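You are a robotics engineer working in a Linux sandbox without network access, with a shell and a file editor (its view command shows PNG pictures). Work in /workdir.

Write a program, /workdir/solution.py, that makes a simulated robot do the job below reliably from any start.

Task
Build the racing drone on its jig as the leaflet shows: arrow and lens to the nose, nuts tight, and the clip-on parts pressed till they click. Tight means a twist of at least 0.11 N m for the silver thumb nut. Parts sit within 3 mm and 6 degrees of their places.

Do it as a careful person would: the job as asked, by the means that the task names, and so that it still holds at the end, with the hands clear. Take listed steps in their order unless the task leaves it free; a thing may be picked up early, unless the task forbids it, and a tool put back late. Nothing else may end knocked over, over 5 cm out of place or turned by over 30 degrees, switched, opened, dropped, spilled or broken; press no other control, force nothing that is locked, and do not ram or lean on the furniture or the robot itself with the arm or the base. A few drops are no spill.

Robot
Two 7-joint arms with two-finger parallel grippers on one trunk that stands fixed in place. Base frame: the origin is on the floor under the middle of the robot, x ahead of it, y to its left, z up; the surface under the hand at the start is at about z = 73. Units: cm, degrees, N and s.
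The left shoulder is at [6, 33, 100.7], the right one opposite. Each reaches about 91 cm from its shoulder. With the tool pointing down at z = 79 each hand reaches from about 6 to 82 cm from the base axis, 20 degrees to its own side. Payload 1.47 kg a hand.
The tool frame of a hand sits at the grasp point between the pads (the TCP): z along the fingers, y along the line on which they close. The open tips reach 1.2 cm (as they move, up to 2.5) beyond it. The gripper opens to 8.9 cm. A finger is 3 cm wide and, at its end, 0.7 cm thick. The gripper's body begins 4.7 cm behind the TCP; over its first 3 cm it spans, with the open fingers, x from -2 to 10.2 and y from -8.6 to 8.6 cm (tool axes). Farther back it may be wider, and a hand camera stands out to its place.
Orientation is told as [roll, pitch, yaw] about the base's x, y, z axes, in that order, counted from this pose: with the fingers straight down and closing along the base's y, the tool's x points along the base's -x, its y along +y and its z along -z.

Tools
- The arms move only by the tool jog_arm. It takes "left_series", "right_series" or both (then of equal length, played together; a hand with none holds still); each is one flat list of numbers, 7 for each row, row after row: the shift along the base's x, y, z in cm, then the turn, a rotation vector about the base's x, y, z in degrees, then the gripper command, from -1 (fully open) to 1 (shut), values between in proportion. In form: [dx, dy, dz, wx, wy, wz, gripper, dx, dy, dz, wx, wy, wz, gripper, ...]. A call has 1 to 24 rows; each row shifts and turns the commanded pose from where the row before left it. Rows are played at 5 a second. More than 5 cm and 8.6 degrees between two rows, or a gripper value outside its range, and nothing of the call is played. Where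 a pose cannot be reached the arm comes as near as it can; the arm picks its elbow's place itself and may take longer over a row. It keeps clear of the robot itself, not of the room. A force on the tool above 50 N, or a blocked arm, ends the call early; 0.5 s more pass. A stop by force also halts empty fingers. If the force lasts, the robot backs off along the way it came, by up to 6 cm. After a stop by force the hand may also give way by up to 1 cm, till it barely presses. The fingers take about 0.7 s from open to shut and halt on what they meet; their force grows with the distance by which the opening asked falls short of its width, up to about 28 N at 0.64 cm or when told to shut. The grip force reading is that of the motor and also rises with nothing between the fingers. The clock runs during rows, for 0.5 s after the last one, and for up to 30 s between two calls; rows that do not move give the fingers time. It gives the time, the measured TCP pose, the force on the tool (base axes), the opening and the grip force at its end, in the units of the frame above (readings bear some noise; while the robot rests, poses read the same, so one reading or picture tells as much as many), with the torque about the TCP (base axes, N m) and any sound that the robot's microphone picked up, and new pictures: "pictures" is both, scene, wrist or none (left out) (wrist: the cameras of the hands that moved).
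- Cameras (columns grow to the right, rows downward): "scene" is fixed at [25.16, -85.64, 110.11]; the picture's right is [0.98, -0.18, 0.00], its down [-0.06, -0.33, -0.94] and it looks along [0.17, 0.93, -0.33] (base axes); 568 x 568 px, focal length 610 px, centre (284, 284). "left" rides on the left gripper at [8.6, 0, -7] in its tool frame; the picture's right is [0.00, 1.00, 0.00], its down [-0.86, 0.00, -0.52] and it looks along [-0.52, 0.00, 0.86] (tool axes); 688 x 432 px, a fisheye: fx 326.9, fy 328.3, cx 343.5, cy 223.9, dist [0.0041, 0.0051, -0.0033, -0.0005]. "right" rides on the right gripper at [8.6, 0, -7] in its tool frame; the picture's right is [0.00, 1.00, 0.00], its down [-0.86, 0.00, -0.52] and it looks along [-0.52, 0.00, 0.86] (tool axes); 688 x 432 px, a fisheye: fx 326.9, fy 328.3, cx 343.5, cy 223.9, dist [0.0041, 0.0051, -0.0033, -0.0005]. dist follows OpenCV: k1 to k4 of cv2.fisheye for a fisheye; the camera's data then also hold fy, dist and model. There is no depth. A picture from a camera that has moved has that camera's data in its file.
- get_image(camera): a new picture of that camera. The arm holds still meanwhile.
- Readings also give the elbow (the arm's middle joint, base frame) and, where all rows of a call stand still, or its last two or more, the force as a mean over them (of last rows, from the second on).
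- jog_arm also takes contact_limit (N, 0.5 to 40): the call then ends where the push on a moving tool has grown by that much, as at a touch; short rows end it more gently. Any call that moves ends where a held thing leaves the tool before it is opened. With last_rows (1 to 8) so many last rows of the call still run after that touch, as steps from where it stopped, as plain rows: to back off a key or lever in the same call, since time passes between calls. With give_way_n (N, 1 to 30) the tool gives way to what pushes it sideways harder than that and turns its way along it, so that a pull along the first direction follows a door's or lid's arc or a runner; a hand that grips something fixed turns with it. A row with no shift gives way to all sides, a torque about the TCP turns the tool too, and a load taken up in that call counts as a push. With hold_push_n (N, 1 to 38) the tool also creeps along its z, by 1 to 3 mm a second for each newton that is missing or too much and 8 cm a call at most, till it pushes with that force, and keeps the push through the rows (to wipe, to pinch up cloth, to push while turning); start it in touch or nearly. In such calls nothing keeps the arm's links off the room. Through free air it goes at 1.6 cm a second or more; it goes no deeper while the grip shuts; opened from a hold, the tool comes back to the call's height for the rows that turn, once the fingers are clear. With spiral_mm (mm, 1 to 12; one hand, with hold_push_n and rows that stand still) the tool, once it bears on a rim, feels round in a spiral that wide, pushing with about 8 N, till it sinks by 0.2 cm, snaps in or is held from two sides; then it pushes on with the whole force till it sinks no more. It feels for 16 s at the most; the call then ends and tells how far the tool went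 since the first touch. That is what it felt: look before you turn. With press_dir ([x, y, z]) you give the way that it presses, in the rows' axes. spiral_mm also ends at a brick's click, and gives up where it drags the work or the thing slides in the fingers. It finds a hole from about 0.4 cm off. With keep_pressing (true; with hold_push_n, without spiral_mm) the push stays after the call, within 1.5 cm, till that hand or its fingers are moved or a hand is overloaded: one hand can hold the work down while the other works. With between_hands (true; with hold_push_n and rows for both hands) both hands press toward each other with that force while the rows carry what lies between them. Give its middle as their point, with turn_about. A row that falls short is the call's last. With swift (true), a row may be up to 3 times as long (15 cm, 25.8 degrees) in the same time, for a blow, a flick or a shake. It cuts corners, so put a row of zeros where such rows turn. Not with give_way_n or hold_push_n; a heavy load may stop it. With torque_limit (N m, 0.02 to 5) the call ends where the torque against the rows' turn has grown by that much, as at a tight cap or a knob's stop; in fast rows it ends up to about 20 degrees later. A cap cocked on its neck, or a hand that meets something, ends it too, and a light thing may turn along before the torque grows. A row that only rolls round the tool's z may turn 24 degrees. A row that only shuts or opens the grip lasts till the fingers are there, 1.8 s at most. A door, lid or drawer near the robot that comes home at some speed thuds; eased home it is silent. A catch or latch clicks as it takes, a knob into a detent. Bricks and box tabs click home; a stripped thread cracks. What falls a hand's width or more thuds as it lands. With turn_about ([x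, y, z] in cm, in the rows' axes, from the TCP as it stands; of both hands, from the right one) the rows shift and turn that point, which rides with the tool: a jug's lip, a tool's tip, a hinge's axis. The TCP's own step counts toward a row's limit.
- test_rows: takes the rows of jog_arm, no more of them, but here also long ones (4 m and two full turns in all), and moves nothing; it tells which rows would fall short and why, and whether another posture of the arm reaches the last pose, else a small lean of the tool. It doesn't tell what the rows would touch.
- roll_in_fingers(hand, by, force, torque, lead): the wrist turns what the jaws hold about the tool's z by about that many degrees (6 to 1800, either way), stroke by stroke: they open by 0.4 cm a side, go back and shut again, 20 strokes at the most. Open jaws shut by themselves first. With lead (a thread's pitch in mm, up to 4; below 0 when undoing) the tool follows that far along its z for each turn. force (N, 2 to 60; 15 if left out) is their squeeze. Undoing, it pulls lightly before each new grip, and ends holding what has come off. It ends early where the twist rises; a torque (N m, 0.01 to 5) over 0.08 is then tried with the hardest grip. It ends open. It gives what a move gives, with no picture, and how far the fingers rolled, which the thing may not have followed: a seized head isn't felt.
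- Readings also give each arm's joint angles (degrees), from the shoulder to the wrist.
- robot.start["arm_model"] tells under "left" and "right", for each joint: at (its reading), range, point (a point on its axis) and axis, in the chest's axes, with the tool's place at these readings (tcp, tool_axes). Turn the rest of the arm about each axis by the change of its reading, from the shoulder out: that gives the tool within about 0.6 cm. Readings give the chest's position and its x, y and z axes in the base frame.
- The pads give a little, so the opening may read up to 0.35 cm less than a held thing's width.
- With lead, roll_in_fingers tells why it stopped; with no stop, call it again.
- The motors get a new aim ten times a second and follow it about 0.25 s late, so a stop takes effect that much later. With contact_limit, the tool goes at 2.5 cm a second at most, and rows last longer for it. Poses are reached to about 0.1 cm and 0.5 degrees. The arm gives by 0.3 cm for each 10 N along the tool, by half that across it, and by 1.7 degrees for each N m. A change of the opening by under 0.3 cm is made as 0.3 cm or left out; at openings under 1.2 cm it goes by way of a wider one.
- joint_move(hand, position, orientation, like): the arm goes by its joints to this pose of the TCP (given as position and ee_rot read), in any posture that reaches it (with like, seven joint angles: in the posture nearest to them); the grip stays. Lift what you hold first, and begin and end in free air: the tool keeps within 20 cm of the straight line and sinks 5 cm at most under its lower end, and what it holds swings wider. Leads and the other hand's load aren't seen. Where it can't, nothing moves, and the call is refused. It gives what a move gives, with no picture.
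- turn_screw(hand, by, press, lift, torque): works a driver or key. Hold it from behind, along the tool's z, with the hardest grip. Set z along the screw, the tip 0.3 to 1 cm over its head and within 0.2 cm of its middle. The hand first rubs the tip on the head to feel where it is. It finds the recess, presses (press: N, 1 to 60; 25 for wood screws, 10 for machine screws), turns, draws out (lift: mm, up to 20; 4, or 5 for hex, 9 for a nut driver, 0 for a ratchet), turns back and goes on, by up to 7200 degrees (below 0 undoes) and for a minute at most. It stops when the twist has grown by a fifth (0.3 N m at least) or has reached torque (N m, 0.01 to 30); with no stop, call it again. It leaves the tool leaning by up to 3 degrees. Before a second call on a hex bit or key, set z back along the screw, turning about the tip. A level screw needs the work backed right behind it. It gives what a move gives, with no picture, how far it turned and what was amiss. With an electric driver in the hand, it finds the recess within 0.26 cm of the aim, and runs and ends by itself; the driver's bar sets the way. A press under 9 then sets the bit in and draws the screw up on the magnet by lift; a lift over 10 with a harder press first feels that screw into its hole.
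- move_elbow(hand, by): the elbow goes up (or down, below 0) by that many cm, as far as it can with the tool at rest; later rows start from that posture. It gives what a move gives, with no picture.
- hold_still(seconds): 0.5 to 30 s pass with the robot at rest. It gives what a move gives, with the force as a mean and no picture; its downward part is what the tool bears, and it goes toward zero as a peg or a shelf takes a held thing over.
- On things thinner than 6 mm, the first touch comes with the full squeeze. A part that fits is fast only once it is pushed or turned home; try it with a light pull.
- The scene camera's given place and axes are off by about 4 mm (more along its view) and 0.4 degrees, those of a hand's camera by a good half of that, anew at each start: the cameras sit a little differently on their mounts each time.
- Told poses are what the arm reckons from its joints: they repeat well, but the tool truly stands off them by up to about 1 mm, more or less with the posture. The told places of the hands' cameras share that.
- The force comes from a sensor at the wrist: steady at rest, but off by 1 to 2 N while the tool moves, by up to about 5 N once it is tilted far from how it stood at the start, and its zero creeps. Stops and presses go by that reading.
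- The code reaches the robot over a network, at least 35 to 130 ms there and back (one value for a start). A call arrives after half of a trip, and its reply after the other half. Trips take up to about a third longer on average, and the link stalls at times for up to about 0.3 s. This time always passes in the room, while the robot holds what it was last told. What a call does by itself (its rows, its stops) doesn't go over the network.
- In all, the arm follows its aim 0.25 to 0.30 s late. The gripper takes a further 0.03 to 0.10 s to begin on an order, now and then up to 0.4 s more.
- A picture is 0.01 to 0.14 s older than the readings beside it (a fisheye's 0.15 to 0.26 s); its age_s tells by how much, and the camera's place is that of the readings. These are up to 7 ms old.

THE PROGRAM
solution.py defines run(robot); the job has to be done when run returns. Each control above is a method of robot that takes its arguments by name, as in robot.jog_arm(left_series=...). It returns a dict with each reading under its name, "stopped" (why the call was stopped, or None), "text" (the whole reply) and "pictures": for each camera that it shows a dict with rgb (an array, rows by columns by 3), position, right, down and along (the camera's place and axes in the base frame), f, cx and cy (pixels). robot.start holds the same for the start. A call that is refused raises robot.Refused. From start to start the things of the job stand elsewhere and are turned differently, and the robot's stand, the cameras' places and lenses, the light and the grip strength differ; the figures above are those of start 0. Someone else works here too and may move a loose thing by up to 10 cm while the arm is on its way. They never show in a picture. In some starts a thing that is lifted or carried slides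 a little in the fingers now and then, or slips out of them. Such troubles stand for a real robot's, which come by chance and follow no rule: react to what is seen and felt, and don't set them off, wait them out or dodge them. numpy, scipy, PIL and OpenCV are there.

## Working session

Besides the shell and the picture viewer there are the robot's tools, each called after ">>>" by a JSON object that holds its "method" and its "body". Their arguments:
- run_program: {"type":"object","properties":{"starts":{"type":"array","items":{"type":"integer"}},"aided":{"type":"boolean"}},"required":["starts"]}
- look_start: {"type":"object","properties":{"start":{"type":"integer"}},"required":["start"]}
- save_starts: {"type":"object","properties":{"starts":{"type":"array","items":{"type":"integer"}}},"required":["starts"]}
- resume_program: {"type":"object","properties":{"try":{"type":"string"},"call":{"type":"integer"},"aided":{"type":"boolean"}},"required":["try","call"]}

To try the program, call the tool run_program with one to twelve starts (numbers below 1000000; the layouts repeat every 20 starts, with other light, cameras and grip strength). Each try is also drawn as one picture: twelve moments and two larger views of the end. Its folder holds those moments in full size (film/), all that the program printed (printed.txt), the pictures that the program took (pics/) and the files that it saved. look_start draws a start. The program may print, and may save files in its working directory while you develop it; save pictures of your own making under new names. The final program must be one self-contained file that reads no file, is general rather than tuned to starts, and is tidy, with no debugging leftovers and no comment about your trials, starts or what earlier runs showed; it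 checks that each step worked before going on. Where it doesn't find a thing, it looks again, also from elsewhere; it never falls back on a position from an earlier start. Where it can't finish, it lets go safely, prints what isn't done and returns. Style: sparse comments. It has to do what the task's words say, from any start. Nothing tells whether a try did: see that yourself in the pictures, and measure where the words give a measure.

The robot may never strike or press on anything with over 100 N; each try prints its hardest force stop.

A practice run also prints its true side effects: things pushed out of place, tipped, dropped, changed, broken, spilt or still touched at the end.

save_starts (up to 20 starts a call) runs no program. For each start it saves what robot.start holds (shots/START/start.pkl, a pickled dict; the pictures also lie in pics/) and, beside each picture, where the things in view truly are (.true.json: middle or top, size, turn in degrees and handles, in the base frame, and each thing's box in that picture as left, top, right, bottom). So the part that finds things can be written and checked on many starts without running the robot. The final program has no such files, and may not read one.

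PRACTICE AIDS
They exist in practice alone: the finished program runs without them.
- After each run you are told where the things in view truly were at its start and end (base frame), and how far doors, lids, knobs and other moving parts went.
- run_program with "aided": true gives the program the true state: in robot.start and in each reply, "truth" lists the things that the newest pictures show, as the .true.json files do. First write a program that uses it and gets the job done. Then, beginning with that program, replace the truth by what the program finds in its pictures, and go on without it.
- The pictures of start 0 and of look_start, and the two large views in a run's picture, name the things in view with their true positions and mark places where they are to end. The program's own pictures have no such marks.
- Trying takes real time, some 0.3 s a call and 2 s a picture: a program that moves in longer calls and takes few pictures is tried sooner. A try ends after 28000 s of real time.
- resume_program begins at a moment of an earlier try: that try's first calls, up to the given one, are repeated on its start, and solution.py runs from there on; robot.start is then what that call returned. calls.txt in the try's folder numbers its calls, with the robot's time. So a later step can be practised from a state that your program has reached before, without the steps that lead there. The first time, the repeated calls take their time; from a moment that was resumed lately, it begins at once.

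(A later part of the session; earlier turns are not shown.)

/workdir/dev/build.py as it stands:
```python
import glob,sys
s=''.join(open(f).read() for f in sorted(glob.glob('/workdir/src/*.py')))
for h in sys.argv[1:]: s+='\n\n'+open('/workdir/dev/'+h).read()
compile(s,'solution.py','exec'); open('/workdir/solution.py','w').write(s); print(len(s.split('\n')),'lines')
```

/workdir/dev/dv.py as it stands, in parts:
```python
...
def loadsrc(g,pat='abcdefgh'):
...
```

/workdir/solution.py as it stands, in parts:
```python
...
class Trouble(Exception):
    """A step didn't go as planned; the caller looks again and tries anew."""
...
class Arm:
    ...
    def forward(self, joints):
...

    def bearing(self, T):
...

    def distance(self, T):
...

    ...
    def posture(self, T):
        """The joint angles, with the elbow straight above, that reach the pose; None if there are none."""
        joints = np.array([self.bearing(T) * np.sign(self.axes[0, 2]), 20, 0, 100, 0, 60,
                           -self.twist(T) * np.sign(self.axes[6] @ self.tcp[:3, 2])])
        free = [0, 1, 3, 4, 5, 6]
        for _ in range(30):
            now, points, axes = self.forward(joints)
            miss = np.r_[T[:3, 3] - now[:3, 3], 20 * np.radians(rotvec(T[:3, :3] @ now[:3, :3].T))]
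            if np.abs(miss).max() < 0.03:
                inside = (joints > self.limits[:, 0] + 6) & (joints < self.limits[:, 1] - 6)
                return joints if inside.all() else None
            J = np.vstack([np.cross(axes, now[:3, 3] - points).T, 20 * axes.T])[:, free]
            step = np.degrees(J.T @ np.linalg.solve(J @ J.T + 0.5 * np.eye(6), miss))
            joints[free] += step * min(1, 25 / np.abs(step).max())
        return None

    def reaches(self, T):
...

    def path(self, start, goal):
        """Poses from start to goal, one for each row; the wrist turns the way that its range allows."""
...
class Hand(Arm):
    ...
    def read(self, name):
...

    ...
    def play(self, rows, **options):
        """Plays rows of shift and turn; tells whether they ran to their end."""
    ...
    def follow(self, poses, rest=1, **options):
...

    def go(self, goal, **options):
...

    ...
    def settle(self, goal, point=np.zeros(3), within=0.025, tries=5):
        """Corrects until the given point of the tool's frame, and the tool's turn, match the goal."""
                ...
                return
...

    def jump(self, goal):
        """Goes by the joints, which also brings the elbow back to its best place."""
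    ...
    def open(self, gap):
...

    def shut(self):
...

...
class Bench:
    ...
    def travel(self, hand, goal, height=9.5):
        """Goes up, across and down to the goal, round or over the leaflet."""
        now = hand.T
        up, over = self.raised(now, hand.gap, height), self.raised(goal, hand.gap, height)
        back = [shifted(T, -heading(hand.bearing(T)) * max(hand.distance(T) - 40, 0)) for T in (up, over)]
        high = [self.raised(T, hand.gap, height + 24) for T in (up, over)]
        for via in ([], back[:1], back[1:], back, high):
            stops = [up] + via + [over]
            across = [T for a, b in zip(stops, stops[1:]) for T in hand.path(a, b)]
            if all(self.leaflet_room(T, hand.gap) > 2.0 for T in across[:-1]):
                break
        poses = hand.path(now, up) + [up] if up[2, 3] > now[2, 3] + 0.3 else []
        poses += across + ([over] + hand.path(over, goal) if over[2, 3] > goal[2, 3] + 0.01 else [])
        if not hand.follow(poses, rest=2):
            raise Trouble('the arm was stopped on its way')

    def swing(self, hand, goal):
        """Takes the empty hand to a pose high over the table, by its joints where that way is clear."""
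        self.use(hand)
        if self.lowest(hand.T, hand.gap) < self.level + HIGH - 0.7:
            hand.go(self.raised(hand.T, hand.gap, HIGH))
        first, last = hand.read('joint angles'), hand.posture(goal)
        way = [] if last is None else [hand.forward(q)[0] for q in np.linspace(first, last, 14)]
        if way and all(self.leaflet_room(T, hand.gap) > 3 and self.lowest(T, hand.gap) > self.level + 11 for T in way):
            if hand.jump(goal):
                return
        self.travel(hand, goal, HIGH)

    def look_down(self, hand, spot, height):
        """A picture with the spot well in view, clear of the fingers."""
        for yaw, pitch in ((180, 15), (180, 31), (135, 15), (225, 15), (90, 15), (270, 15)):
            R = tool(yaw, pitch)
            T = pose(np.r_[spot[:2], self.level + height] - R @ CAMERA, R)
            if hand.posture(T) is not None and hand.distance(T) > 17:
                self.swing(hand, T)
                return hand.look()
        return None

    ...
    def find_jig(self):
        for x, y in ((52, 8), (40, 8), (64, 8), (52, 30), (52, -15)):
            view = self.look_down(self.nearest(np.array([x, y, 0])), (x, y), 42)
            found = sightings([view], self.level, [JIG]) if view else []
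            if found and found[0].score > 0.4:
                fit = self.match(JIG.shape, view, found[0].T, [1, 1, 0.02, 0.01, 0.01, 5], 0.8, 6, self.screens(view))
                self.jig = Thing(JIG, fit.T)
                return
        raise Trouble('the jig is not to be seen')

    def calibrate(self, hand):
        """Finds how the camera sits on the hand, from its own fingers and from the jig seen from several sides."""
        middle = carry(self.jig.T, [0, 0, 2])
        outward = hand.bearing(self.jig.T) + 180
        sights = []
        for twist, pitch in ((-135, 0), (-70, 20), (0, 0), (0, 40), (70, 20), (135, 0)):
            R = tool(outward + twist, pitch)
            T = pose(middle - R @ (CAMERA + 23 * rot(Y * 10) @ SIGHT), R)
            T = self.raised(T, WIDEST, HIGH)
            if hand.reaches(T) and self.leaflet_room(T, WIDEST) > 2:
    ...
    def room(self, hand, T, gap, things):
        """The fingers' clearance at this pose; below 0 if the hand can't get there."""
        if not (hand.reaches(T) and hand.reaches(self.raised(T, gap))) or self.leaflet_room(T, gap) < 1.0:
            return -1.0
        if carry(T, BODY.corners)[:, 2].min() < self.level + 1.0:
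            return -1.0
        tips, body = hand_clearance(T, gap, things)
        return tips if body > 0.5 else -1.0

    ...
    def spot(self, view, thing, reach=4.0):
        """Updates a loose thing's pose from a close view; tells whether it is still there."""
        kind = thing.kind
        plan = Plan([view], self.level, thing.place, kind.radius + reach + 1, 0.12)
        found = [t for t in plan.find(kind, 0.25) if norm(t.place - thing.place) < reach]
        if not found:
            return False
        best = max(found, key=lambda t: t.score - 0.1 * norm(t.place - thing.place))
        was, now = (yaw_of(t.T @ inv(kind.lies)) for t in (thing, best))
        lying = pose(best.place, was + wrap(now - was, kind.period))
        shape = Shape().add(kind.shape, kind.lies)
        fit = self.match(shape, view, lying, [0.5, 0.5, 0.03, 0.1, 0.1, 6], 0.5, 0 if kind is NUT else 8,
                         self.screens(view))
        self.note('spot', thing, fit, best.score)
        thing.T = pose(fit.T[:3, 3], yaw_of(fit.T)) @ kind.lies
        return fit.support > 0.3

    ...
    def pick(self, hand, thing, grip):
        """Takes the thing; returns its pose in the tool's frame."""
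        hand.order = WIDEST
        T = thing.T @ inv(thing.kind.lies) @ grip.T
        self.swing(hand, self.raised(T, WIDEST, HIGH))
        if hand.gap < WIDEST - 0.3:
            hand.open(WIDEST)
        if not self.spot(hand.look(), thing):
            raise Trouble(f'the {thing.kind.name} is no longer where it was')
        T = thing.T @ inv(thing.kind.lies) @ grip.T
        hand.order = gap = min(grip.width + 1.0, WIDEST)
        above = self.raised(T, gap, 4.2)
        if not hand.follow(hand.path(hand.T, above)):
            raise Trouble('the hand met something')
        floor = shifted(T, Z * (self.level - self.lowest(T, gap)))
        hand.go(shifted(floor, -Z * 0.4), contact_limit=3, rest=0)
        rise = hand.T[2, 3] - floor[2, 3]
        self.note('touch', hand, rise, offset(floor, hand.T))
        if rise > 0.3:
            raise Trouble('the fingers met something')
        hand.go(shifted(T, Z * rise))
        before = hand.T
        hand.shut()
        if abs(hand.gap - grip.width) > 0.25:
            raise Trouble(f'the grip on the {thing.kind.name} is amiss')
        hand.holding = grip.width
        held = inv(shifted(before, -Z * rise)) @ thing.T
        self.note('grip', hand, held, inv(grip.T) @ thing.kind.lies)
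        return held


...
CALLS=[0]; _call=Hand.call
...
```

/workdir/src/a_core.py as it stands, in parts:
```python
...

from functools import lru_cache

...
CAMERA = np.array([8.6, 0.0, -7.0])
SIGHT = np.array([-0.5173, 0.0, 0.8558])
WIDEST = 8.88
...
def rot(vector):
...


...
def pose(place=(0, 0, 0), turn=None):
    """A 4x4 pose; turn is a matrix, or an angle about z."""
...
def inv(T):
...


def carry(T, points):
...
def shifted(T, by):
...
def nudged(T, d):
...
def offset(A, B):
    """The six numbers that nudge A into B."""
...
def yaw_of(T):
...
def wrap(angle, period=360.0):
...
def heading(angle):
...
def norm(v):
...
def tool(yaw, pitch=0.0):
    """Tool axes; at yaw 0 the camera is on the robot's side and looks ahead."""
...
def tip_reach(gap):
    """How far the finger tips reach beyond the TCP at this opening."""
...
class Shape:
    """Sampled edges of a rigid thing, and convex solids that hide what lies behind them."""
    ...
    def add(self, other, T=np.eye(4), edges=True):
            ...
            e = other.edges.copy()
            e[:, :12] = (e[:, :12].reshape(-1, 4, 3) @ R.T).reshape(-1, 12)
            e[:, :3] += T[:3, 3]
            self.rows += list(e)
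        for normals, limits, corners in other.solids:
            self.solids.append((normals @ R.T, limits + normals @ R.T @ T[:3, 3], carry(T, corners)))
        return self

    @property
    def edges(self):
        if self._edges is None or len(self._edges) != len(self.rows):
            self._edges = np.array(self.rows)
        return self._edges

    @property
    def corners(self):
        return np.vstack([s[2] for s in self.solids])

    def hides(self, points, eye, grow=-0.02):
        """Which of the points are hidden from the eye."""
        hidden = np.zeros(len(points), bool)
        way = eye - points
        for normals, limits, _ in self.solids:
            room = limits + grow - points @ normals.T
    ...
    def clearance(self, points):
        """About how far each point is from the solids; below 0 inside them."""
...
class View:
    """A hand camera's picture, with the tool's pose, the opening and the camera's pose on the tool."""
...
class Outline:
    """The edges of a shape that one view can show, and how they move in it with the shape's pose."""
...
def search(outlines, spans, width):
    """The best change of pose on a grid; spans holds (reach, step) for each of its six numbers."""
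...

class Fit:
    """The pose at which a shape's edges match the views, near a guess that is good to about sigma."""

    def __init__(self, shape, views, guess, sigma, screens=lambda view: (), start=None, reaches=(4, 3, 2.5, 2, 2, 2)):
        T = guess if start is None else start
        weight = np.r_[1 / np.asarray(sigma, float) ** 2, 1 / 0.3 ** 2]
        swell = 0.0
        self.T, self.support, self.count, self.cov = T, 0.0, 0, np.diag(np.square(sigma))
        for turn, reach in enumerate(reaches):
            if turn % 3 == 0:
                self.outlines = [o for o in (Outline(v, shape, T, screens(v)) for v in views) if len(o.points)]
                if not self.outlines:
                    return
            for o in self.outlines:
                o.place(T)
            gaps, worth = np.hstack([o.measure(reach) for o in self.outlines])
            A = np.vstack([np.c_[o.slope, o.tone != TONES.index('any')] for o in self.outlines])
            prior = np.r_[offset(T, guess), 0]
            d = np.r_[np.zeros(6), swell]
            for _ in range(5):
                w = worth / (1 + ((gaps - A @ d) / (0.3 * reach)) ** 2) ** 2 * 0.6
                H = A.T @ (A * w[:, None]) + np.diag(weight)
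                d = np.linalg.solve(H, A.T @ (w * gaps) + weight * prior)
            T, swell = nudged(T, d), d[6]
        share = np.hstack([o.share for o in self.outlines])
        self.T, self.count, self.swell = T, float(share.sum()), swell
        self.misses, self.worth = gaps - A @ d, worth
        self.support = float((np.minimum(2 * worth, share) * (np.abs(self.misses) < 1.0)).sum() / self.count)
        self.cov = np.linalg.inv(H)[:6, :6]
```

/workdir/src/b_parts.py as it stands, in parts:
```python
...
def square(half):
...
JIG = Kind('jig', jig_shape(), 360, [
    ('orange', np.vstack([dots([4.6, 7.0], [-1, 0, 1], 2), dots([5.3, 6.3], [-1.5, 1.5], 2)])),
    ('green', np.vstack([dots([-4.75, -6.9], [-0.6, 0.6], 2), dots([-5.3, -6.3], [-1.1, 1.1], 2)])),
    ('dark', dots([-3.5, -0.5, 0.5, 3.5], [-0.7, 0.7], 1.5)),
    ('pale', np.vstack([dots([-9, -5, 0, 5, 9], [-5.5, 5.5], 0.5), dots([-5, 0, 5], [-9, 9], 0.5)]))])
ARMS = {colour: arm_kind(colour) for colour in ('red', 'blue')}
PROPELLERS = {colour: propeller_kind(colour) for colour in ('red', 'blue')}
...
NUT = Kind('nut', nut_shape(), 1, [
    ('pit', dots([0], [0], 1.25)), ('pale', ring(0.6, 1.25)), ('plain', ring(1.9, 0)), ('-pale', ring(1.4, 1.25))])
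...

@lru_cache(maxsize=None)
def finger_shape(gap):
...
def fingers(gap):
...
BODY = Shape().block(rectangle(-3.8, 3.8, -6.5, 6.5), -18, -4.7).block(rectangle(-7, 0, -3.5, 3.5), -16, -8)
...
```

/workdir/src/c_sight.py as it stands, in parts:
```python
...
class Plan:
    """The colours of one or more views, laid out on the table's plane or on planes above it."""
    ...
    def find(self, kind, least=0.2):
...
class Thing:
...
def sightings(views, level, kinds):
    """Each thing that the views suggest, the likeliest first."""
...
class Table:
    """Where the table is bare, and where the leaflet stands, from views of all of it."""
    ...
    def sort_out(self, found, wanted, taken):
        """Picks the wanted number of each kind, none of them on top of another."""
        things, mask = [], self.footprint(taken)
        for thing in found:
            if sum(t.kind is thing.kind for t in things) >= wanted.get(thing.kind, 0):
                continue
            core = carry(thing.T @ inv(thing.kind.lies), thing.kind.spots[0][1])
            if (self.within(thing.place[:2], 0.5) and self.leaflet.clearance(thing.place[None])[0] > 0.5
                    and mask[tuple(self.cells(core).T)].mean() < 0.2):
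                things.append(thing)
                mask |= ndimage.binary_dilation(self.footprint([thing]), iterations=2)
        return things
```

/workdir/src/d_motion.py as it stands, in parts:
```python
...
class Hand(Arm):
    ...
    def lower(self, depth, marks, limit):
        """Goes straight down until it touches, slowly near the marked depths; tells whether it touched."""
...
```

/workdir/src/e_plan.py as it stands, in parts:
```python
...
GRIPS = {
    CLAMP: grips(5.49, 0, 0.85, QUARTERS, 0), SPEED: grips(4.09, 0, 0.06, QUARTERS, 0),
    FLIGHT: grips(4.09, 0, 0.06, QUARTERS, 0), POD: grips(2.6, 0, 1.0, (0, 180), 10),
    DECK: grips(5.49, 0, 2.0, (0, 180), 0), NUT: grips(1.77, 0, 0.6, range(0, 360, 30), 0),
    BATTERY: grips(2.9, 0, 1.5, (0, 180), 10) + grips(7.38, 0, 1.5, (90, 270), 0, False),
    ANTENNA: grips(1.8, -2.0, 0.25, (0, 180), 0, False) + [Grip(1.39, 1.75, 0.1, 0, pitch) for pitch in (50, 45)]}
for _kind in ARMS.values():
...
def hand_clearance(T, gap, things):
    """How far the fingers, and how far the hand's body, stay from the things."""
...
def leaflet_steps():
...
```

```bash
cd /workdir; sed -i 's/\[Grip(1.39, 1.75, 0.1, 0, pitch) for pitch in (50, 45)\]/[Grip(1.39, 0.9, 0.08, 0, pitch) for pitch in (50, 56)]/' src/e_plan.py
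cat > src/f_task.py <<'E'


# ---------------------------------------------------------------- the job

LOOSE = [0.5, 0.5, 0.5, 1, 1, 3]
HIGH, CLEAR = 14.0, 9.5


class Bench:
    def __init__(self, robot):
        self.readings = dict(robot.start)
        self.hands = [Hand(robot, self.readings, side) for side in ('left', 'right')]
        self.active = None
        self.level = 73.0
        self.table = self.jig = None
        self.loose, self.built, self.fixed = [], [], []
        self.steps = leaflet_steps()

    # ------------------------------------------------------------ getting about

    def park(self, hand):
        return pose([28, 56 * np.sign(hand.shoulder[1]), self.level + 36], tool(180))

    def use(self, hand):
        if self.active not in (None, hand):
            self.swing(self.active, self.park(self.active))
        self.active = hand

    def height(self, T, bulk):
        return carry(T, bulk)[:, 2].min() - self.level

    def raised(self, T, bulk, height=CLEAR):
        """The pose, or the nearest above it at which all of the bulk is this high over the table."""
        return shifted(T, Z * max(0.0, height - self.height(T, bulk)))

    def leaflet_room(self, T, bulk):
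        return 9.0 if self.table is None else self.table.leaflet.clearance(carry(T, bulk)).min()

    def travel(self, hand, goal, height=CLEAR):
        """Goes up, across and down to the goal, round or over the leaflet."""
        now, bulk = hand.aim, hand.bulk()
        up, over = self.raised(now, bulk, height), self.raised(goal, bulk, height)
        back = [shifted(T, -heading(hand.bearing(T)) * max(hand.distance(T) - 40, 0)) for T in (up, over)]
        high = [self.raised(T, bulk, height + 24) for T in (up, over)]
        for via in ([], back[:1], back[1:], back, high):
            stops = [up] + via + [over]
            across = [self.raised(T, bulk, height) for a, b in zip(stops, stops[1:]) for T in hand.path(a, b)]
            if all(self.leaflet_room(T, bulk) > 2.0 for T in across[:-1]):
                break
        poses = hand.path(now, up) + [up] if up[2, 3] > now[2, 3] + 0.3 else []
        poses += across + ([over] + hand.path(over, goal) if over[2, 3] > goal[2, 3] + 0.01 else [])
        if not hand.follow(poses, rest=2):
            raise Trouble('the arm was stopped on its way')

    def swing(self, hand, goal):
        """Takes the empty hand to a pose high over the table, by its joints where that way is clear."""
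        self.use(hand)
        bulk = hand.bulk()
        if self.height(hand.T, bulk) < HIGH - 0.7:
            hand.go(self.raised(hand.aim, bulk, HIGH))
        first, last = hand.read('joint angles'), hand.posture(goal)
        way = [] if last is None else [hand.forward(q)[0] for q in np.linspace(first, last, 14)]
        if way and all(self.leaflet_room(T, bulk) > 3 and self.height(T, bulk) > 11 for T in way):
            if hand.jump(goal):
                return
        self.travel(hand, goal, HIGH)

    def look_down(self, hand, spot, height):
        """A picture with the spot well in view, clear of the fingers."""
        for yaw, pitch in ((180, 15), (180, 31), (135, 15), (225, 15), (90, 15), (270, 15)):
            R = tool(yaw, pitch)
            T = pose(np.r_[spot[:2], self.level + height] - R @ CAMERA, R)
            if hand.posture(T) is not None and hand.distance(T) > 17:
                self.swing(hand, T)
                return hand.look()
        return None

    def nearest(self, spot):
        return min(self.hands, key=lambda hand: norm((hand.shoulder - spot)[:2]))

    # ------------------------------------------------------------ looking

    def screens(self, view, things=(), load=None):
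        out = [(fingers(view.gap), view.tcp, 0.12)] + [(t.kind.shape, t.T, 0.08) for t in things]
        return out + ([(load.kind.shape, view.tcp @ load.T, 0.12)] if load else [])

    def match(self, shape, view, guess, sigma, spans, screens=()):
        """Fits the shape after a search that reaches as far as spans along and about the guess's axes."""
        start, spans = guess, np.array(spans, float)
        for scale, width in ((1.0, 2.5), (0.25, 1.2)):
            outline = Outline(view, shape, start, screens, 250)
            if len(outline.points):
                start = nudged(start, search([outline], np.c_[spans, spans / ([7] * 3 + [4] * 3)] * scale, width))
        return Fit(shape, [view], guess, sigma, lambda _: screens, start)

    def find_jig(self):
        for x, y in ((52, 8), (40, 8), (64, 8), (52, 30), (52, -15)):
            view = self.look_down(self.nearest(np.array([x, y, 0])), (x, y), 42)
            found = sightings([view], self.level, [JIG]) if view else []
            if found and found[0].score > 0.4:
                self.jig = Thing(JIG, self.match(JIG.shape, view, found[0].T, [1, 1, 0.02, 0.01, 0.01, 5],
                                                 flat(0.8, 6), self.screens(view)).T)
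                return
        raise Trouble('the jig is not to be seen')

    def calibrate(self, hand):
        """Finds how the camera sits on the hand, from its own fingers and from the jig seen from several sides."""
        middle = carry(self.jig.T, [0, 0, 2])
        outward = hand.bearing(self.jig.T) + 180
        terms = []
        for twist, pitch in ((-135, 0), (-70, 20), (0, 0), (0, 40), (70, 20), (135, 0)):
            R = tool(outward + twist, pitch)
            T = self.raised(pose(middle - R @ (CAMERA + 23 * rot(Y * 10) @ SIGHT), R), hand.bulk(), HIGH)
            if not hand.reaches(T) or self.leaflet_room(T, hand.bulk()) < 2:
                continue
            self.swing(hand, T)
            view = hand.look()
            jig = self.match(JIG.shape, view, self.jig.T, LOOSE, flat(0.8, 2), self.screens(view))
            own = self.match(fingers(view.gap), view, view.tcp, [0.3] * 3 + [0.4] * 3, flat(0.5, 0))
            for fit, known, noise in ((jig, None, [0.04] * 3 + [0.06] * 3), (own, view.tcp, [0.05] * 3 + [0.2] * 3)):
                if fit.support > 0.35:
                    weight = np.linalg.inv(np.linalg.cholesky(fit.cov + np.diag(np.square(noise))))
                    terms.append((view.cam, inv(view.cam) @ fit.T, known, weight))
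        level = pose(self.jig.T[:3, 3], yaw_of(self.jig.T))

        def misses(x):
            jig = nudged(level, x[6:])
            return np.hstack([weight @ offset(nudged(cam, x[:6]) @ seen, jig if known is None else known)
                              for cam, seen, known, weight in terms] + [x / ([0.25] * 6 + [1, 1, 1, 0.03, 0.03, 2])])

        x = least_squares(misses, np.zeros(12), loss='soft_l1', diff_step=1e-4).x
        hand.mount, hand.jig = nudged(hand.mount, x[:6]), nudged(level, x[6:] * [1, 1, 1, 0, 0, 1])
        self.jig.T = hand.jig
        self.note('cal', hand.side, len(terms), x[:6], hand.jig[:3, 3], np.sqrt(np.mean(misses(x) ** 2)).round(2))

    def survey(self):
        """Looks over the whole table, and from other places too if that doesn't show all the parts still to go in."""
        wanted = Counter(step.kind for step in self.steps if step.part is None)
        views, found = [], []
        rounds = ([(11, -36), (-13, -36), (-13, -12), (11, -12), (11, 12), (-13, 12), (-13, 36), (11, 36)],
                  [(0, 46), (18, 24), (-2, 24), (-20, 24), (-20, 0), (19, 0), (18, -24), (-2, -24), (-20, -24), (0, -46)])
        for spots, height in zip(rounds, (42, 34)):
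            spots = carry(self.jig.T, np.c_[spots, np.zeros(len(spots))])
            new = [self.look_down(self.nearest(spot), spot, height) for spot in spots]
            new = [view for view in new if view]
            views += new
            if self.table is None:
                self.table = Table(views, self.level, self.jig.T)
            found = sorted(found + sightings(new, self.level, wanted), key=lambda t: -t.score)
            self.loose = self.table.sort_out(found, wanted, [self.jig] + self.built + self.fixed)
            if sum(thing.score > 0.5 for thing in self.loose) == sum(wanted.values()):
                break
        self.note('survey', len(self.loose), 'of', sum(wanted.values()), len(views))

    def start(self):
        for hand in self.hands:
            hand.open(WIDEST)
            if not hand.jump(self.park(hand)):
                self.travel(hand, self.park(hand))
        self.find_jig()
        self.survey()
        for hand in self.hands[::-1]:
            self.calibrate(hand)

    # ------------------------------------------------------------ choosing a grip

    def effort(self, hand, T):
        return max(abs(hand.distance(T) - 46) - 12, 0) / 6 + max(abs(hand.twist(T)) - 100, 0) / 25

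    def room(self, hand, T, gap, things):
        """The fingers' clearance at this pose; below 0 if the hand can't get there."""
        bulk = hand.bulk(gap)
        if not (hand.reaches(T) and hand.reaches(self.raised(T, bulk))) or self.leaflet_room(T, bulk) < 1.0:
            return -1.0
        if self.height(T, BODY.corners) < 1.0:
            return -1.0
        tips, body = hand_clearance(T, gap, things)
        return tips if body > 0.5 else -1.0

    def others(self, thing):
        return [t for t in self.loose + self.fixed + self.built + [self.jig] if t is not thing]

    def choose(self, thing, step):
        """The easiest (cost, hand, grip, goal) that takes the thing straight to its place, or None."""
        base = step.host.part.T if step.host else self.jig.T
        options = []
        for hand in self.hands:
            for grip in (g for g in GRIPS[thing.kind] if g.builds):
                pick = thing.lying @ grip.T
                for goal in step.goals:
                    put = base @ goal @ inv(thing.kind.lies) @ grip.T
                    cost = self.effort(hand, pick) + self.effort(hand, put) + abs(grip.pitch) / 3
                    options.append((cost + abs(hand.twist(pick) - hand.twist(put)) / 300, hand, grip, goal, pick, put))
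        best, rooms = None, {}
        for cost, hand, grip, goal, pick, put in sorted(options, key=lambda o: o[0]):
            if best and cost >= best[0]:
                break
            if (hand, grip) not in rooms:
                rooms[hand, grip] = self.room(hand, pick, grip.width + 1.0, self.others(thing))
            cost += 4 * max(0.8 - rooms[hand, grip], 0)
            if rooms[hand, grip] > 0.1 and (not best or cost < best[0]) and self.room(
                    hand, put, grip.width + 0.4, self.built + [self.jig]) > -0.3:
                best = cost, hand, grip, goal
        return best

    # ------------------------------------------------------------ taking a part

    def spot(self, view, thing, reach=4.0):
        """Updates a loose thing's pose from a close view; tells whether it is still there."""
        kind = thing.kind
        plan = Plan([view], self.level, thing.place, kind.radius + reach + 1, 0.12)
        found = [t for t in plan.find(kind, 0.25) if norm(t.place - thing.place) < reach]
        if not found:
            return False
        best = max(found, key=lambda t: t.score - 0.1 * norm(t.place - thing.place))
        was = yaw_of(thing.lying)
        lying = pose(best.place, was + wrap(yaw_of(best.lying) - was, kind.period))
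        fit = self.match(Shape().add(kind.shape, kind.lies), view, lying, [0.5, 0.5, 0.03, 0.1, 0.1, 6],
                         flat(0.5, 0 if kind is NUT else 8), self.screens(view))
        self.note('spot', thing, fit, best.score)
        thing.T = pose(fit.T[:3, 3], yaw_of(fit.T)) @ kind.lies
        return fit.support > 0.3

    def note(self, *args):
        pass

    def pick(self, hand, thing, grip):
        self.swing(hand, self.raised(thing.lying @ grip.T, hand.bulk(WIDEST), HIGH))
        if hand.gap < WIDEST - 0.3:
            hand.open(WIDEST)
        if not self.spot(hand.look(), thing):
            raise Trouble(f'the {thing.kind.name} is no longer where it was')
        T = thing.lying @ grip.T
        hand.order = gap = min(grip.width + 1.0, WIDEST)
        bulk = hand.bulk(gap)
        if not hand.go(self.raised(T, bulk, 4.2), rest=2):
            raise Trouble('the hand met something')
        floor, rise = shifted(T, -Z * self.height(T, bulk)), 0.0
        if thing.kind not in PROPELLERS.values() and min(hand_clearance(floor, gap, self.others(thing))) > 0.1:
            depth = hand.aim[2, 3] - floor[2, 3]
            hand.lower(depth + 0.45, [depth], 3)
            rise = hand.T[2, 3] - floor[2, 3]
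            self.note('touch', hand, rise, offset(floor, hand.T))
            if rise > 0.3:
                raise Trouble('the fingers met something')
        elif hand.lower(hand.aim[2, 3] - T[2, 3], [], 3):
            raise Trouble('the fingers met something')
        hand.go(shifted(T, Z * rise))
        before = hand.T
        hand.shut()
        if abs(hand.gap - grip.width) > 0.25:
            raise Trouble(f'the grip on the {thing.kind.name} is amiss')
        self.loose.remove(thing)
        hand.load, hand.width = Thing(thing.kind, inv(shifted(before, -Z * rise)) @ thing.T), grip.width
        self.note('grip', hand, hand.load.T, inv(grip.T) @ thing.kind.lies)

    def see_load(self, hand, view):
        """Finds how the part sits in the fingers now."""
        load = hand.load
        middle = pose((0, 0, tip_reach(hand.width) - 0.5))
        shape = Shape().add(load.kind.shape, inv(middle) @ load.T)
        guess, screens = view.tcp @ middle, self.screens(view)
        near = self.match(shape, view, guess, [0.12, 0.1, 0.04, 0.5, 0.6, 1.5], flat(0.3, 1.5), screens)
        wide = self.match(shape, view, guess, [0.6, 0.1, 0.6, 0.7, 8, 1.5], [1.0, 0, 1.0, 0, 12, 0], screens)
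        self.note('load', near, offset(guess, near.T), wide, offset(guess, wide.T))
        fit = near
        load.T = inv(view.tcp) @ fit.T @ inv(middle) @ load.T

    # ------------------------------------------------------------ putting a part in

    def see_base(self, hand, view, step):
        """The pose of the jig or part that takes this step's part, as this view shows it."""
        jig = self.match(JIG.shape, view, hand.jig, [0.12, 0.12, 0.08, 0.12, 0.12, 0.2], flat(0.2, 0),
                         self.screens(view, self.built, hand.load))
        self.note('jig', jig, offset(hand.jig, jig.T))
        if step.host is None:
            return jig.T
        host = step.host.part
        guess = jig.T @ inv(self.jig.T) @ host.T
        fit = self.match(host.kind.shape, view, guess, [0.08, 0.08, 0.03, 0.3, 0.3, 1.0], flat(0.2, 1),
                         self.screens(view, [t for t in self.built if t is not host], hand.load))
        self.note('host', fit, offset(guess, fit.T))
        return fit.T

    def insert(self, hand, step, goal):
        """Lowers the held part over its post or into its socket; returns its place as the hand saw it."""
        entry = step.entries[0]
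        seat = (hand.jig @ inv(self.jig.T) @ step.host.part.T if step.host else hand.jig) @ goal

        def over(height, aside=(0, 0)):
            return seat @ pose((*aside, height)) @ inv(hand.load.T)

        def left():
            return carry(inv(seat) @ hand.T, hand.load.T[:3, 3])[2]

        self.travel(hand, over(entry + 2))
        for aside in [(0, 0), (0, 0), (0.15, 0), (-0.15, 0), (0, 0.15), (0, -0.15)]:
            view = hand.look()
            self.see_load(hand, view)
            seat = self.see_base(hand, view, step) @ goal
            hand.settle(over(entry + 0.5, aside), hand.load.T[:3, 3])
            self.note('aligned', offset(seat, hand.T @ hand.load.T))
            start = left()
            hand.lower(start + 0.45, [start - z for z in step.entries + [0]], 5)
            self.note('lowered', offset(seat, hand.T @ hand.load.T), hand.force)
            if left() < entry - 0.15 or step.kind is NUT:
                return seat
            hand.go(over(entry + 2), rest=2)
        raise Trouble(f"the {step.kind.name} won't go on")

    def press(self, hand, force):
        clicks = hand.clicks
        hand.play([hand.aim] * 12, hold_push_n=force, press_dir=[0, 0, -1])
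        return hand.clicks > clicks

    def screw(self, hand):
        for _ in range(3):
            reply = hand.call('roll_in_fingers', hand=hand.side, by=1800, force=15, torque=0.15, lead=0.8)
            self.note('roll', hand.T[:3, 3], reply['text'][:300])
            if reply['stopped']:
                break
        hand.aim, hand.load = hand.T, None

    def install(self, step):
        options = [(self.choose(thing, step), thing) for thing in self.loose if thing.kind is step.kind]
        options = [(choice, thing) for choice, thing in options if choice]
        if not options:
            raise Trouble(f'no {step.kind.name} is within reach')
        (_, hand, grip, goal), thing = min(options, key=lambda o: o[0][0])
        self.note('step', step.kind.name, hand.side, grip.pitch)
        self.pick(hand, thing, grip)
        seat = self.insert(hand, step, goal)
        held = hand.load.T
        if step.clips:
            for force in (12, 22, 34):
                clicked = self.press(hand, force)
                self.note('pressed', force, clicked, offset(seat, hand.T @ held))
                if clicked:
                    break
        if step.kind is NUT:
            self.screw(hand)
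        hand.open(grip.width + 0.6)
        hand.go(self.raised(hand.aim, hand.bulk(), CLEAR + 1), rest=2)
        thing.T = (step.host.part.T if step.host else self.jig.T) @ goal
        self.built.append(thing)
        step.part = thing
        hand.open(WIDEST)
        view = hand.look()
        fit = self.match(thing.kind.shape, view, seat, [0.3, 0.3, 0.2, 1, 1, 3], flat(0.5, 4), self.screens(view, self.built[:-1]))
        self.note('check', fit, offset(seat, fit.T))
E
python - <<'E'
p='/workdir/src/a_core.py'; s=open(p).read()
s=s.replace("from functools import lru_cache","from collections import Counter\nfrom functools import lru_cache")
s=s.replace('''class Fit:''','''def flat(reach, turn):
    return [reach, reach, 0, 0, 0, turn]


class Fit:''')
open(p,'w').write(s)
p='/workdir/src/c_sight.py'; s=open(p).read()
s=s.replace('''    @property
    def place(self):
        return (self.T @ inv(self.kind.lies))[:3, 3]
''','''    @property
    def lying(self):
        return self.T @ inv(self.kind.lies)

    @property
    def place(self):
        return self.lying[:3, 3]
''')
s=s.replace("carry(thing.T @ inv(thing.kind.lies), thing.kind.spots[0][1])","carry(thing.lying, thing.kind.spots[0][1])")
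open(p,'w').write(s)
p='/workdir/src/b_parts.py'; s=open(p).read()
a=s.index('KIT = {'); b=s.index('@lru_cache')
s=s[:a]+'\n\n'+s[b:]
open(p,'w').write(s)
E
cat > dev/h_base.py <<'E'
import pickle, time, io, sys, traceback
np.set_printoptions(precision=2,suppress=True,linewidth=190)
PICS=[]; TAG=['']; CALLS=[0]
LOG=open('log.txt','w')
def say(*a):
    s=' '.join(str(x) for x in a); LOG.write('# '+s+'\n'); LOG.flush()
def look(self):
    p=self.robot.get_image(camera=self.side)['pictures'][self.side]; CALLS[0]+=1
    p=dict(p,tcp=self.T[:3,3],R=self.T[:3,:3],gap=self.gap,hand=self.side,tag=TAG[0],mount=self.mount.copy(),q=self.read('joint angles'),call=CALLS[0],load=self.load and (self.load.kind.name,self.load.T.copy())); PICS.append(p)
    v=View(p,self.T,self.gap,self.mount); v.index=len(PICS)-1; LOG.write('%d pic %d\n'%(CALLS[0],v.index))
    return v
Hand.look=look
_call=Hand.call
def call(self,name,**k):
    try: r=_call(self,name,**k); CALLS[0]+=1
    except self.robot.Refused as e:
        say('REFUSED',name,str(e)[:300]); raise
    LOG.write('%d %s %s %s -> %s %s F%s M%s gap %.2f %s\n'%(CALLS[0],self.side,name,{a:(b if 'series' not in a else len(b)//7) for a,b in k.items() if a not in('like','orientation','position','hand')},self.T[:3,3],self.read('ee_rot'),self.force,self.read('moment'),self.gap,(r.get('stopped') or '')[:200].replace('; the commanded pose now lies on the row\'s line, as far along as the tool got','').replace('the force on the tool changed by as much as was asked','TOUCH')))
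    t=[l for l in r['text'].split('\n') if l and not l.startswith(('left_','right_','chest','clock','stopped in')) and 'joints allow' not in l]
    if t: LOG.write('    '+' | '.join(t)[:600]+'\n')
    LOG.flush()
    return r
Hand.call=call
def note(self,what,*a):
    if what=='spot': say('spot',a[0].kind.name,'score %.2f sup %.2f'%(a[2],a[1].support),a[1].T[:3,3],'%.1f'%yaw_of(a[1].T))
    elif what=='touch': say('touch %.2f'%a[1],a[2])
    elif what=='grip': say('grip gap %.2f'%a[0].gap,offset(a[2],a[1]))
    else: say(what,*['sup %.2f/%d'%(x.support,x.count) if isinstance(x,Fit) else x for x in a])
Bench.note=note
def kinds():
    ks=[v for v in globals().values() if isinstance(v,Kind)]+list(ARMS.values())+list(PROPELLERS.values())
    return {getattr(k,'key',k.name):k for k in ks}
def dump(b,name):
    th=lambda t:(getattr(t.kind,'key',t.kind.name),t.T,t.score)
    d=dict(calls=CALLS[0],readings={k:v for k,v in b.readings.items() if k!='pictures'},level=b.level,jig=b.jig.T,active=b.active and b.active.side,
      loose=[th(t) for t in b.loose],built=[th(t) for t in b.built],fixed=[th(t) for t in b.fixed],parts=[b.built.index(s.part) if s.part else None for s in b.steps],
      table={k:(v.solids if k=='leaflet' else v) for k,v in vars(b.table).items()},
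      hands=[{k:(v and th(v) if k=='load' else v) for k,v in vars(h).items() if k not in('robot','readings','reply')} for h in b.hands])
    pickle.dump(d,open(name,'wb')); say('STATE',name,'call',CALLS[0])
def undump(robot,name):
    d=pickle.load(open(name,'rb')); K=kinds(); th=lambda t:Thing(K[t[0]],t[1],t[2])
    b=Bench.__new__(Bench); b.readings=d['readings']; b.level=d['level']; b.jig=Thing(JIG,d['jig']); b.hands=[]; CALLS[0]=d['calls']
    if robot: b.readings.update({k:v for k,v in robot.start.items() if k!='pictures'})
    for hd in d['hands']:
        h=Hand.__new__(Hand); vars(h).update(hd); h.robot=robot; h.readings=b.readings; h.load=hd['load'] and th(hd['load']); b.hands.append(h)
    b.active=next((h for h in b.hands if h.side==d['active']),None)
    b.loose,b.built,b.fixed=[[th(t) for t in d[k]] for k in('loose','built','fixed')]
    b.steps=leaflet_steps()
    for s,i in zip(b.steps,d['parts']): s.part=None if i is None else b.built[i]
    b.table=Table.__new__(Table); vars(b.table).update(d['table']); L=Shape(); L.solids=d['table']['leaflet']; b.table.leaflet=L
    return b
E
cat > dev/h_e2.py <<'E'
RESUME=None; UPTO=19
def run(robot):
    t0=time.time()
    try:
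        if RESUME: b=undump(robot,RESUME)
        else:
            b=Bench(robot); b.start(); dump(b,'s0.pkl')
        for i,step in enumerate(b.steps[:UPTO]):
            if step.part: continue
            b.install(step); dump(b,'s%d.pkl'%(i+1))
    except Exception: print(traceback.format_exc()[-900:])
    finally: pickle.dump(PICS,open('pics.pkl','wb')); print('real',time.time()-t0)
E
python dev/build.py h_base.py h_e2.py; python -m py_compile solution.py && echo ok
```

```text
1494 lines
ok
```

>>> {"method": "run_program", "body": {"starts": [0]}}

```text
start 0: the program ran to its end; ended at 1 s after 1 calls; force stops 0; side effects: none; picture: runs/010_start0/film.png
truly, at the start (base frame, cm): red motor arm middle [34.0, 32.0, 74.5], turned -77.0 degrees; blue motor arm middle [38.4, -20.7, 74.5], turned 179.0 degrees; red motor arm middle [75.0, 40.7, 74.5], turned -65.0 degrees; blue motor arm middle [40.9, 0.9, 74.5], turned -178.0 degrees; gold clamp plate middle [57.9, 29.1, 74.3], turned -107.0 degrees; green speed board middle [66.2, 39.9, 73.4], turned 169.0 degrees; purple flight board middle [47.5, 30.3, 73.4], turned -33.0 degrees; drone top deck middle [44.7, -13.0, 74.7], turned -179.0 degrees; orange camera pod middle [32.7, 14.6, 74.3], turned 37.0 degrees; green antenna mount middle [32.0, 20.6, 73.9], turned -174.0 degrees; silver thumb nut middle [33.7, 9.7, 73.6], turned -15.0 degrees; silver thumb nut middle [51.8, -0.3, 73.6], turned 22.0 degrees; silver thumb nut middle [52.5, -12.0, 73.6], turned 124.0 degrees; silver thumb nut middle [64.9, -5.7, 73.6], turned 76.0 degrees; yellow clip-in battery middle [63.0, 14.2, 74.6], turned -165.0 degrees; red quick-release propeller middle [44.3, 45.9, 73.8], turned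 -14.0 degrees
truly, at the end (base frame, cm): red motor arm middle [34.0, 32.0, 74.5], turned -77.0 degrees; blue motor arm middle [38.4, -20.7, 74.5], turned 179.0 degrees; red motor arm middle [75.0, 40.7, 74.5], turned -65.0 degrees; blue motor arm middle [40.9, 0.9, 74.5], turned -178.0 degrees; gold clamp plate middle [57.9, 29.1, 74.3], turned -107.0 degrees; green speed board middle [66.2, 39.9, 73.4], turned 169.0 degrees; purple flight board middle [47.5, 30.3, 73.4], turned -33.0 degrees; drone top deck middle [44.7, -13.0, 74.7], turned -179.0 degrees; orange camera pod middle [32.7, 14.6, 74.3], turned 37.0 degrees; green antenna mount middle [32.0, 20.6, 73.9], turned -174.0 degrees; silver thumb nut middle [33.7, 9.7, 73.6], turned -15.0 degrees; silver thumb nut middle [51.8, -0.3, 73.6], turned 22.0 degrees; silver thumb nut middle [52.5, -12.0, 73.6], turned 124.0 degrees; silver thumb nut middle [64.9, -5.7, 73.6], turned 76.0 degrees; yellow clip-in battery middle [63.0, 14.2, 74.6], turned -165.0 degrees; red quick-release propeller middle [44.3, 45.9, 73.8], turned -14.0 degrees
  ~~~~~~~~~^^^^^^^^^^^^^^^^^^^^^^^^^^^^^^^^^^^^^^^^^^^^^^^^^^^^^^^^^^^^^^^^^^^^^^^^^^
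  File "solution.py", line 1446, in call
    LOG.write('%d %s %s %s -> %s %s F%s M%s gap %.2f %s\n'%(CALLS[0],self.side,name,{a:(b if 'series' not in a else len(b)//7) for a,b in k.items() if a not in('like','orientation','position','hand')},self.T[:3,3],self.read('ee_rot'),self.force,self.read('moment'),self.gap,(r.get('stopped') or '')[:200].replace('; the commanded pose now lies on the row\'s line, as far along as the tool got','').replace('the force on the tool changed by as much as was asked','TOUCH')))
                                                                                                                                                                                                                                          ^^^^^^^^^^
AttributeError: 'Hand' object has no attribute 'force'

real 0.263824462890625
```

```bash
cd /workdir; sed -i 's/^Hand.look=look/Hand.look=look; Hand.force=property(lambda s:s.read("force"))/' dev/h_base.py; python dev/build.py h_base.py h_e2.py
```

```text
1494 lines
```

>>> {"method": "run_program", "body": {"starts": [0]}}

```text
start 0: the program ran to its end; ended at 140 s after 81 calls; force stops 0; side effects: none; picture: runs/011_start0/film.png
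truly, at the start (base frame, cm): red motor arm middle [34.0, 32.0, 74.5], turned -77.0 degrees; blue motor arm middle [38.4, -20.7, 74.5], turned 179.0 degrees; red motor arm middle [75.0, 40.7, 74.5], turned -65.0 degrees; blue motor arm middle [40.9, 0.9, 74.5], turned -178.0 degrees; gold clamp plate middle [57.9, 29.1, 74.3], turned -107.0 degrees; green speed board middle [66.2, 39.9, 73.4], turned 169.0 degrees; purple flight board middle [47.5, 30.3, 73.4], turned -33.0 degrees; drone top deck middle [44.7, -13.0, 74.7], turned -179.0 degrees; orange camera pod middle [32.7, 14.6, 74.3], turned 37.0 degrees; green antenna mount middle [32.0, 20.6, 73.9], turned -174.0 degrees; silver thumb nut middle [33.7, 9.7, 73.6], turned -15.0 degrees; silver thumb nut middle [51.8, -0.3, 73.6], turned 22.0 degrees; silver thumb nut middle [52.5, -12.0, 73.6], turned 124.0 degrees; silver thumb nut middle [64.9, -5.7, 73.6], turned 76.0 degrees; yellow clip-in battery middle [63.0, 14.2, 74.6], turned -165.0 degrees; red quick-release propeller middle [44.3, 45.9, 73.8], turned -14.0 degrees
truly, at the end (base frame, cm): red motor arm middle [53.5, 8.0, 76.2], turned -45.0 degrees; blue motor arm middle [43.5, 8.1, 76.2], turned -135.0 degrees; red motor arm middle [75.0, 40.7, 74.5], turned -65.0 degrees; blue motor arm middle [40.9, 0.9, 74.5], turned -178.0 degrees; gold clamp plate middle [57.9, 29.1, 74.3], turned -107.0 degrees; green speed board middle [66.2, 39.9, 73.4], turned 169.0 degrees; purple flight board middle [47.5, 30.3, 73.4], turned -33.0 degrees; drone top deck middle [44.7, -13.0, 74.7], turned -179.0 degrees; orange camera pod middle [32.7, 14.6, 74.3], turned 37.0 degrees; green antenna mount middle [32.0, 20.6, 73.9], turned -174.0 degrees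; silver thumb nut middle [33.7, 9.7, 73.6], turned -15.0 degrees; silver thumb nut middle [51.8, -0.3, 73.6], turned 22.0 degrees; silver thumb nut middle [52.5, -12.0, 73.6], turned 124.0 degrees; silver thumb nut middle [64.9, -5.7, 73.6], turned 76.0 degrees; yellow clip-in battery middle [63.0, 14.2, 74.6], turned -165.0 degrees; red quick-release propeller middle [44.3, 45.9, 73.8], turned -14.0 degrees
Traceback (most recent call last):
  File "solution.py", line 1491, in run
    b.install(step); dump(b,'s%d.pkl'%(i+1))
    ~~~~~~~~~^^^^^^
  File "solution.py", line 1404, in install
    raise Trouble(f'no {step.kind.name} is within reach')
<run_path>.Trouble: no blue arm is within reach

real 75.08777379989624
```

```bash
cd /workdir; grep '^#' runs/011_start0/log.txt | cut -c1-200; cat > dev/o1.py <<'E'
import sys,os; sys.path.insert(0,'/workdir/dev')
from dv import *
loadsrc(globals())
os.chdir('/tmp'); exec(open('/workdir/dev/h_base.py').read()); os.chdir('/workdir')
E
cat > dev/c4.py <<'E'
exec(open('/workdir/dev/o1.py').read())
b=undump(None,'runs/011_start0/s2.pkl'); step=b.steps[2]
thing=[t for t in b.loose if t.kind is step.kind][0]
for hand in b.hands:
    for g in GRIPS[thing.kind][:3]:
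        pick=thing.lying@g.T; put=b.jig.T@step.goals[0]@g.T
        print(hand.side,g.pitch,'pick tw %.0f d %.0f room %.2f'%(hand.twist(pick),hand.distance(pick),b.room(hand,pick,g.width+1,b.others(thing))),'put tw %.0f d %.0f room %.2f'%(hand.twist(put),hand.distance(put),b.room(hand,put,g.width+.4,b.built+[b.jig])),hand.reaches(put),b.leaflet_room(put,hand.bulk()))
E
python dev/c4.py
```

```text
# survey 19 of 19 8
# cal right 12 [0.11 0.01 0.31 0.05 0.16 0.14] [48.43 13.   72.97] 0.5
# cal left 12 [-0.01 -0.09 -0.03  0.15  0.09  0.24] [48.42 12.99 72.96] 0.43
# STATE s0.pkl call 48
# step blue arm right 0
# spot blue arm score 0.97 sup 0.86 [ 41.53 -20.74  72.99] 178.5
# touch -0.04 [ 0.02 -0.03  0.04 -0.1  -0.2  -0.21]
# grip gap 1.44 [ 0.02  0.05  0.04 -0.1   0.2  -0.21]
# load sup 0.73/175 [-0.05 -0.02 -0.02 -0.01  0.03 -0.75] sup 0.74/175 [-0.02 -0.02 -0.06 -0.02  0.38 -0.77]
# jig sup 0.73/584 [0.01 0.06 0.01 0.03 0.01 0.03]
# aligned [-0.01 -0.04  5.62  0.28 -0.06  0.05]
# lowered [-0.07 -0.03  0.05 -0.02  0.15  0.05] [-0.1  0.   1. ]
# check sup 0.60/327 [-0.06 -0.02 -0.03  0.16  0.17 -0.5 ]
# STATE s1.pkl call 64
# step red arm left 0
# spot red arm score 1.02 sup 0.84 [33.22 35.15 72.99] -76.8
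# touch -0.02 [0.03 0.02 0.02 0.   0.   0.01]
# grip gap 1.44 [ 0.03 -0.01  0.02  0.    0.    0.01]
# load sup 0.83/174 [-0.13  0.01 -0.02  0.03  0.19  0.14] sup 0.83/175 [-0.07  0.01 -0.09  0.05  0.69  0.11]
# jig sup 0.73/515 [ 0.    0.04  0.02  0.14 -0.05  0.06]
# aligned [ 0.02 -0.04  5.52  0.1   0.15  0.07]
# lowered [ 0.03 -0.01  0.02  0.1   0.05  0.17] [0.1 0.  0.6]
# check sup 0.64/327 [-0.02 -0.03 -0.03 -0.04  0.4   0.32]
# STATE s2.pkl call 81
left 0 pick tw 50 d 47 room -0.88 put tw -118 d 50 room 0.37 True 10.460141018645196
left 10 pick tw 51 d 47 room -0.74 put tw -118 d 50 room 0.45 True 9.85180293773956
left -10 pick tw 50 d 48 room -0.84 put tw -117 d 50 room 0.33 True 11.267951468228738
right 0 pick tw -37 d 49 room -0.88 put tw 178 d 70 room -1.00 False 10.460141018645196
right 10 pick tw -37 d 48 room -0.74 put tw 178 d 70 room -1.00 False 9.85180293773956
right -10 pick tw -37 d 49 room -0.84 put tw 178 d 69 room -1.00 False 11.267951468228738
```

```bash
cd /workdir; python - <<'E'
p='/workdir/src/f_task.py'; s=open(p).read()
s=s.replace("min(options, key=lambda o: o[0][0])","min(options, key=lambda o: norm(o[1].place - self.jig.place))")
open(p,'w').write(s)
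E
sed -i "s#^RESUME=None#RESUME='/workdir/runs/011_start0/s0.pkl'#" dev/h_e2.py; python dev/build.py h_base.py h_e2.py; sed -n 46,50p runs/011_start0/calls.txt
```

```text
1494 lines
46 74.8 s get_image
47 76.4 s joint_move
48 76.5 s get_image
49 81.2 s joint_move
50 83.4 s joint_move
```

>>> {"method": "resume_program", "body": {"try": "011_start0", "call": 48}}

```text
start 0: the program ran to its end; ended at 306 s after 128 calls; force stops 0; side effects: quad antenna is still touched; picture: runs/012_start0/film.png
truly, at the start (base frame, cm): red motor arm middle [34.0, 32.0, 74.5], turned -77.0 degrees; blue motor arm middle [38.4, -20.7, 74.5], turned 179.0 degrees; red motor arm middle [75.0, 40.7, 74.5], turned -65.0 degrees; blue motor arm middle [40.9, 0.9, 74.5], turned -178.0 degrees; gold clamp plate middle [57.9, 29.1, 74.3], turned -107.0 degrees; green speed board middle [66.2, 39.9, 73.4], turned 169.0 degrees; purple flight board middle [47.5, 30.3, 73.4], turned -33.0 degrees; drone top deck middle [44.7, -13.0, 74.7], turned -179.0 degrees; orange camera pod middle [32.7, 14.6, 74.3], turned 37.0 degrees; green antenna mount middle [32.0, 20.6, 73.9], turned -174.0 degrees; silver thumb nut middle [33.7, 9.7, 73.6], turned -15.0 degrees; silver thumb nut middle [51.8, -0.3, 73.6], turned 22.0 degrees; silver thumb nut middle [52.5, -12.0, 73.6], turned 124.0 degrees; silver thumb nut middle [64.9, -5.7, 73.6], turned 76.0 degrees; yellow clip-in battery middle [63.0, 14.2, 74.6], turned -165.0 degrees; red quick-release propeller middle [44.3, 45.9, 73.8], turned -14.0 degrees
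truly, at the end (base frame, cm): red motor arm middle [53.5, 8.1, 76.2], turned -45.0 degrees; blue motor arm middle [53.5, 18.0, 76.2], turned 45.0 degrees; red motor arm middle [43.6, 18.0, 76.2], turned 135.0 degrees; blue motor arm middle [43.6, 8.0, 76.2], turned -135.0 degrees; gold clamp plate middle [48.6, 13.0, 75.4], turned -90.0 degrees; green speed board middle [48.5, 13.0, 76.0], turned 90.0 degrees; purple flight board middle [48.5, 13.1, 76.8], turned -90.0 degrees; drone top deck middle [44.7, -13.0, 74.7], turned -179.0 degrees; orange camera pod middle [32.7, 14.6, 74.3], turned 37.0 degrees; green antenna mount middle [32.0, 20.6, 79.9], turned 179.0 degrees; silver thumb nut middle [33.7, 9.7, 73.6], turned -15.0 degrees; silver thumb nut middle [51.8, -0.3, 73.6], turned 22.0 degrees; silver thumb nut middle [52.5, -12.0, 73.6], turned 124.0 degrees; silver thumb nut middle [64.9, -5.7, 73.6], turned 76.0 degrees; yellow clip-in battery middle [63.0, 14.2, 74.6], turned -165.0 degrees; red quick-release propeller middle [44.3, 45.9, 73.8], turned -14.0 degrees
     ~~~~~~~~~~~^^^^^^^^^^^^^^^
  File "solution.py", line 957, in follow
    return self.play(poses + poses[-1:] * rest, **options)
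           ~~~~~~~~~^^^^^^^^^^^^^^^^^^^^^^^^^^^^^^^^^^^^^^
  File "solution.py", line 942, in play
    stopped = self.call('jog_arm', **{self.side + '_series': np.ravel(rows).tolist()}, **options)['stopped']
              ~~~~~~~~~^^^^^^^^^^^^^^^^^^^^^^^^^^^^^^^^^^^^^^^^^^^^^^^^^^^^^^^^^^^^^^^^^^^^^^^^^^
  File "solution.py", line 1443, in call
    try: r=_call(self,name,**k); CALLS[0]+=1
           ~~~~~^^^^^^^^^^^^^^^
  File "solution.py", line 931, in call
    reply = getattr(self.robot, name)(**arguments)
           ~~~~~~~~~~~~^^
Refused: row 1 steps farther than a row can; nothing moved

real 108.53396892547607
```

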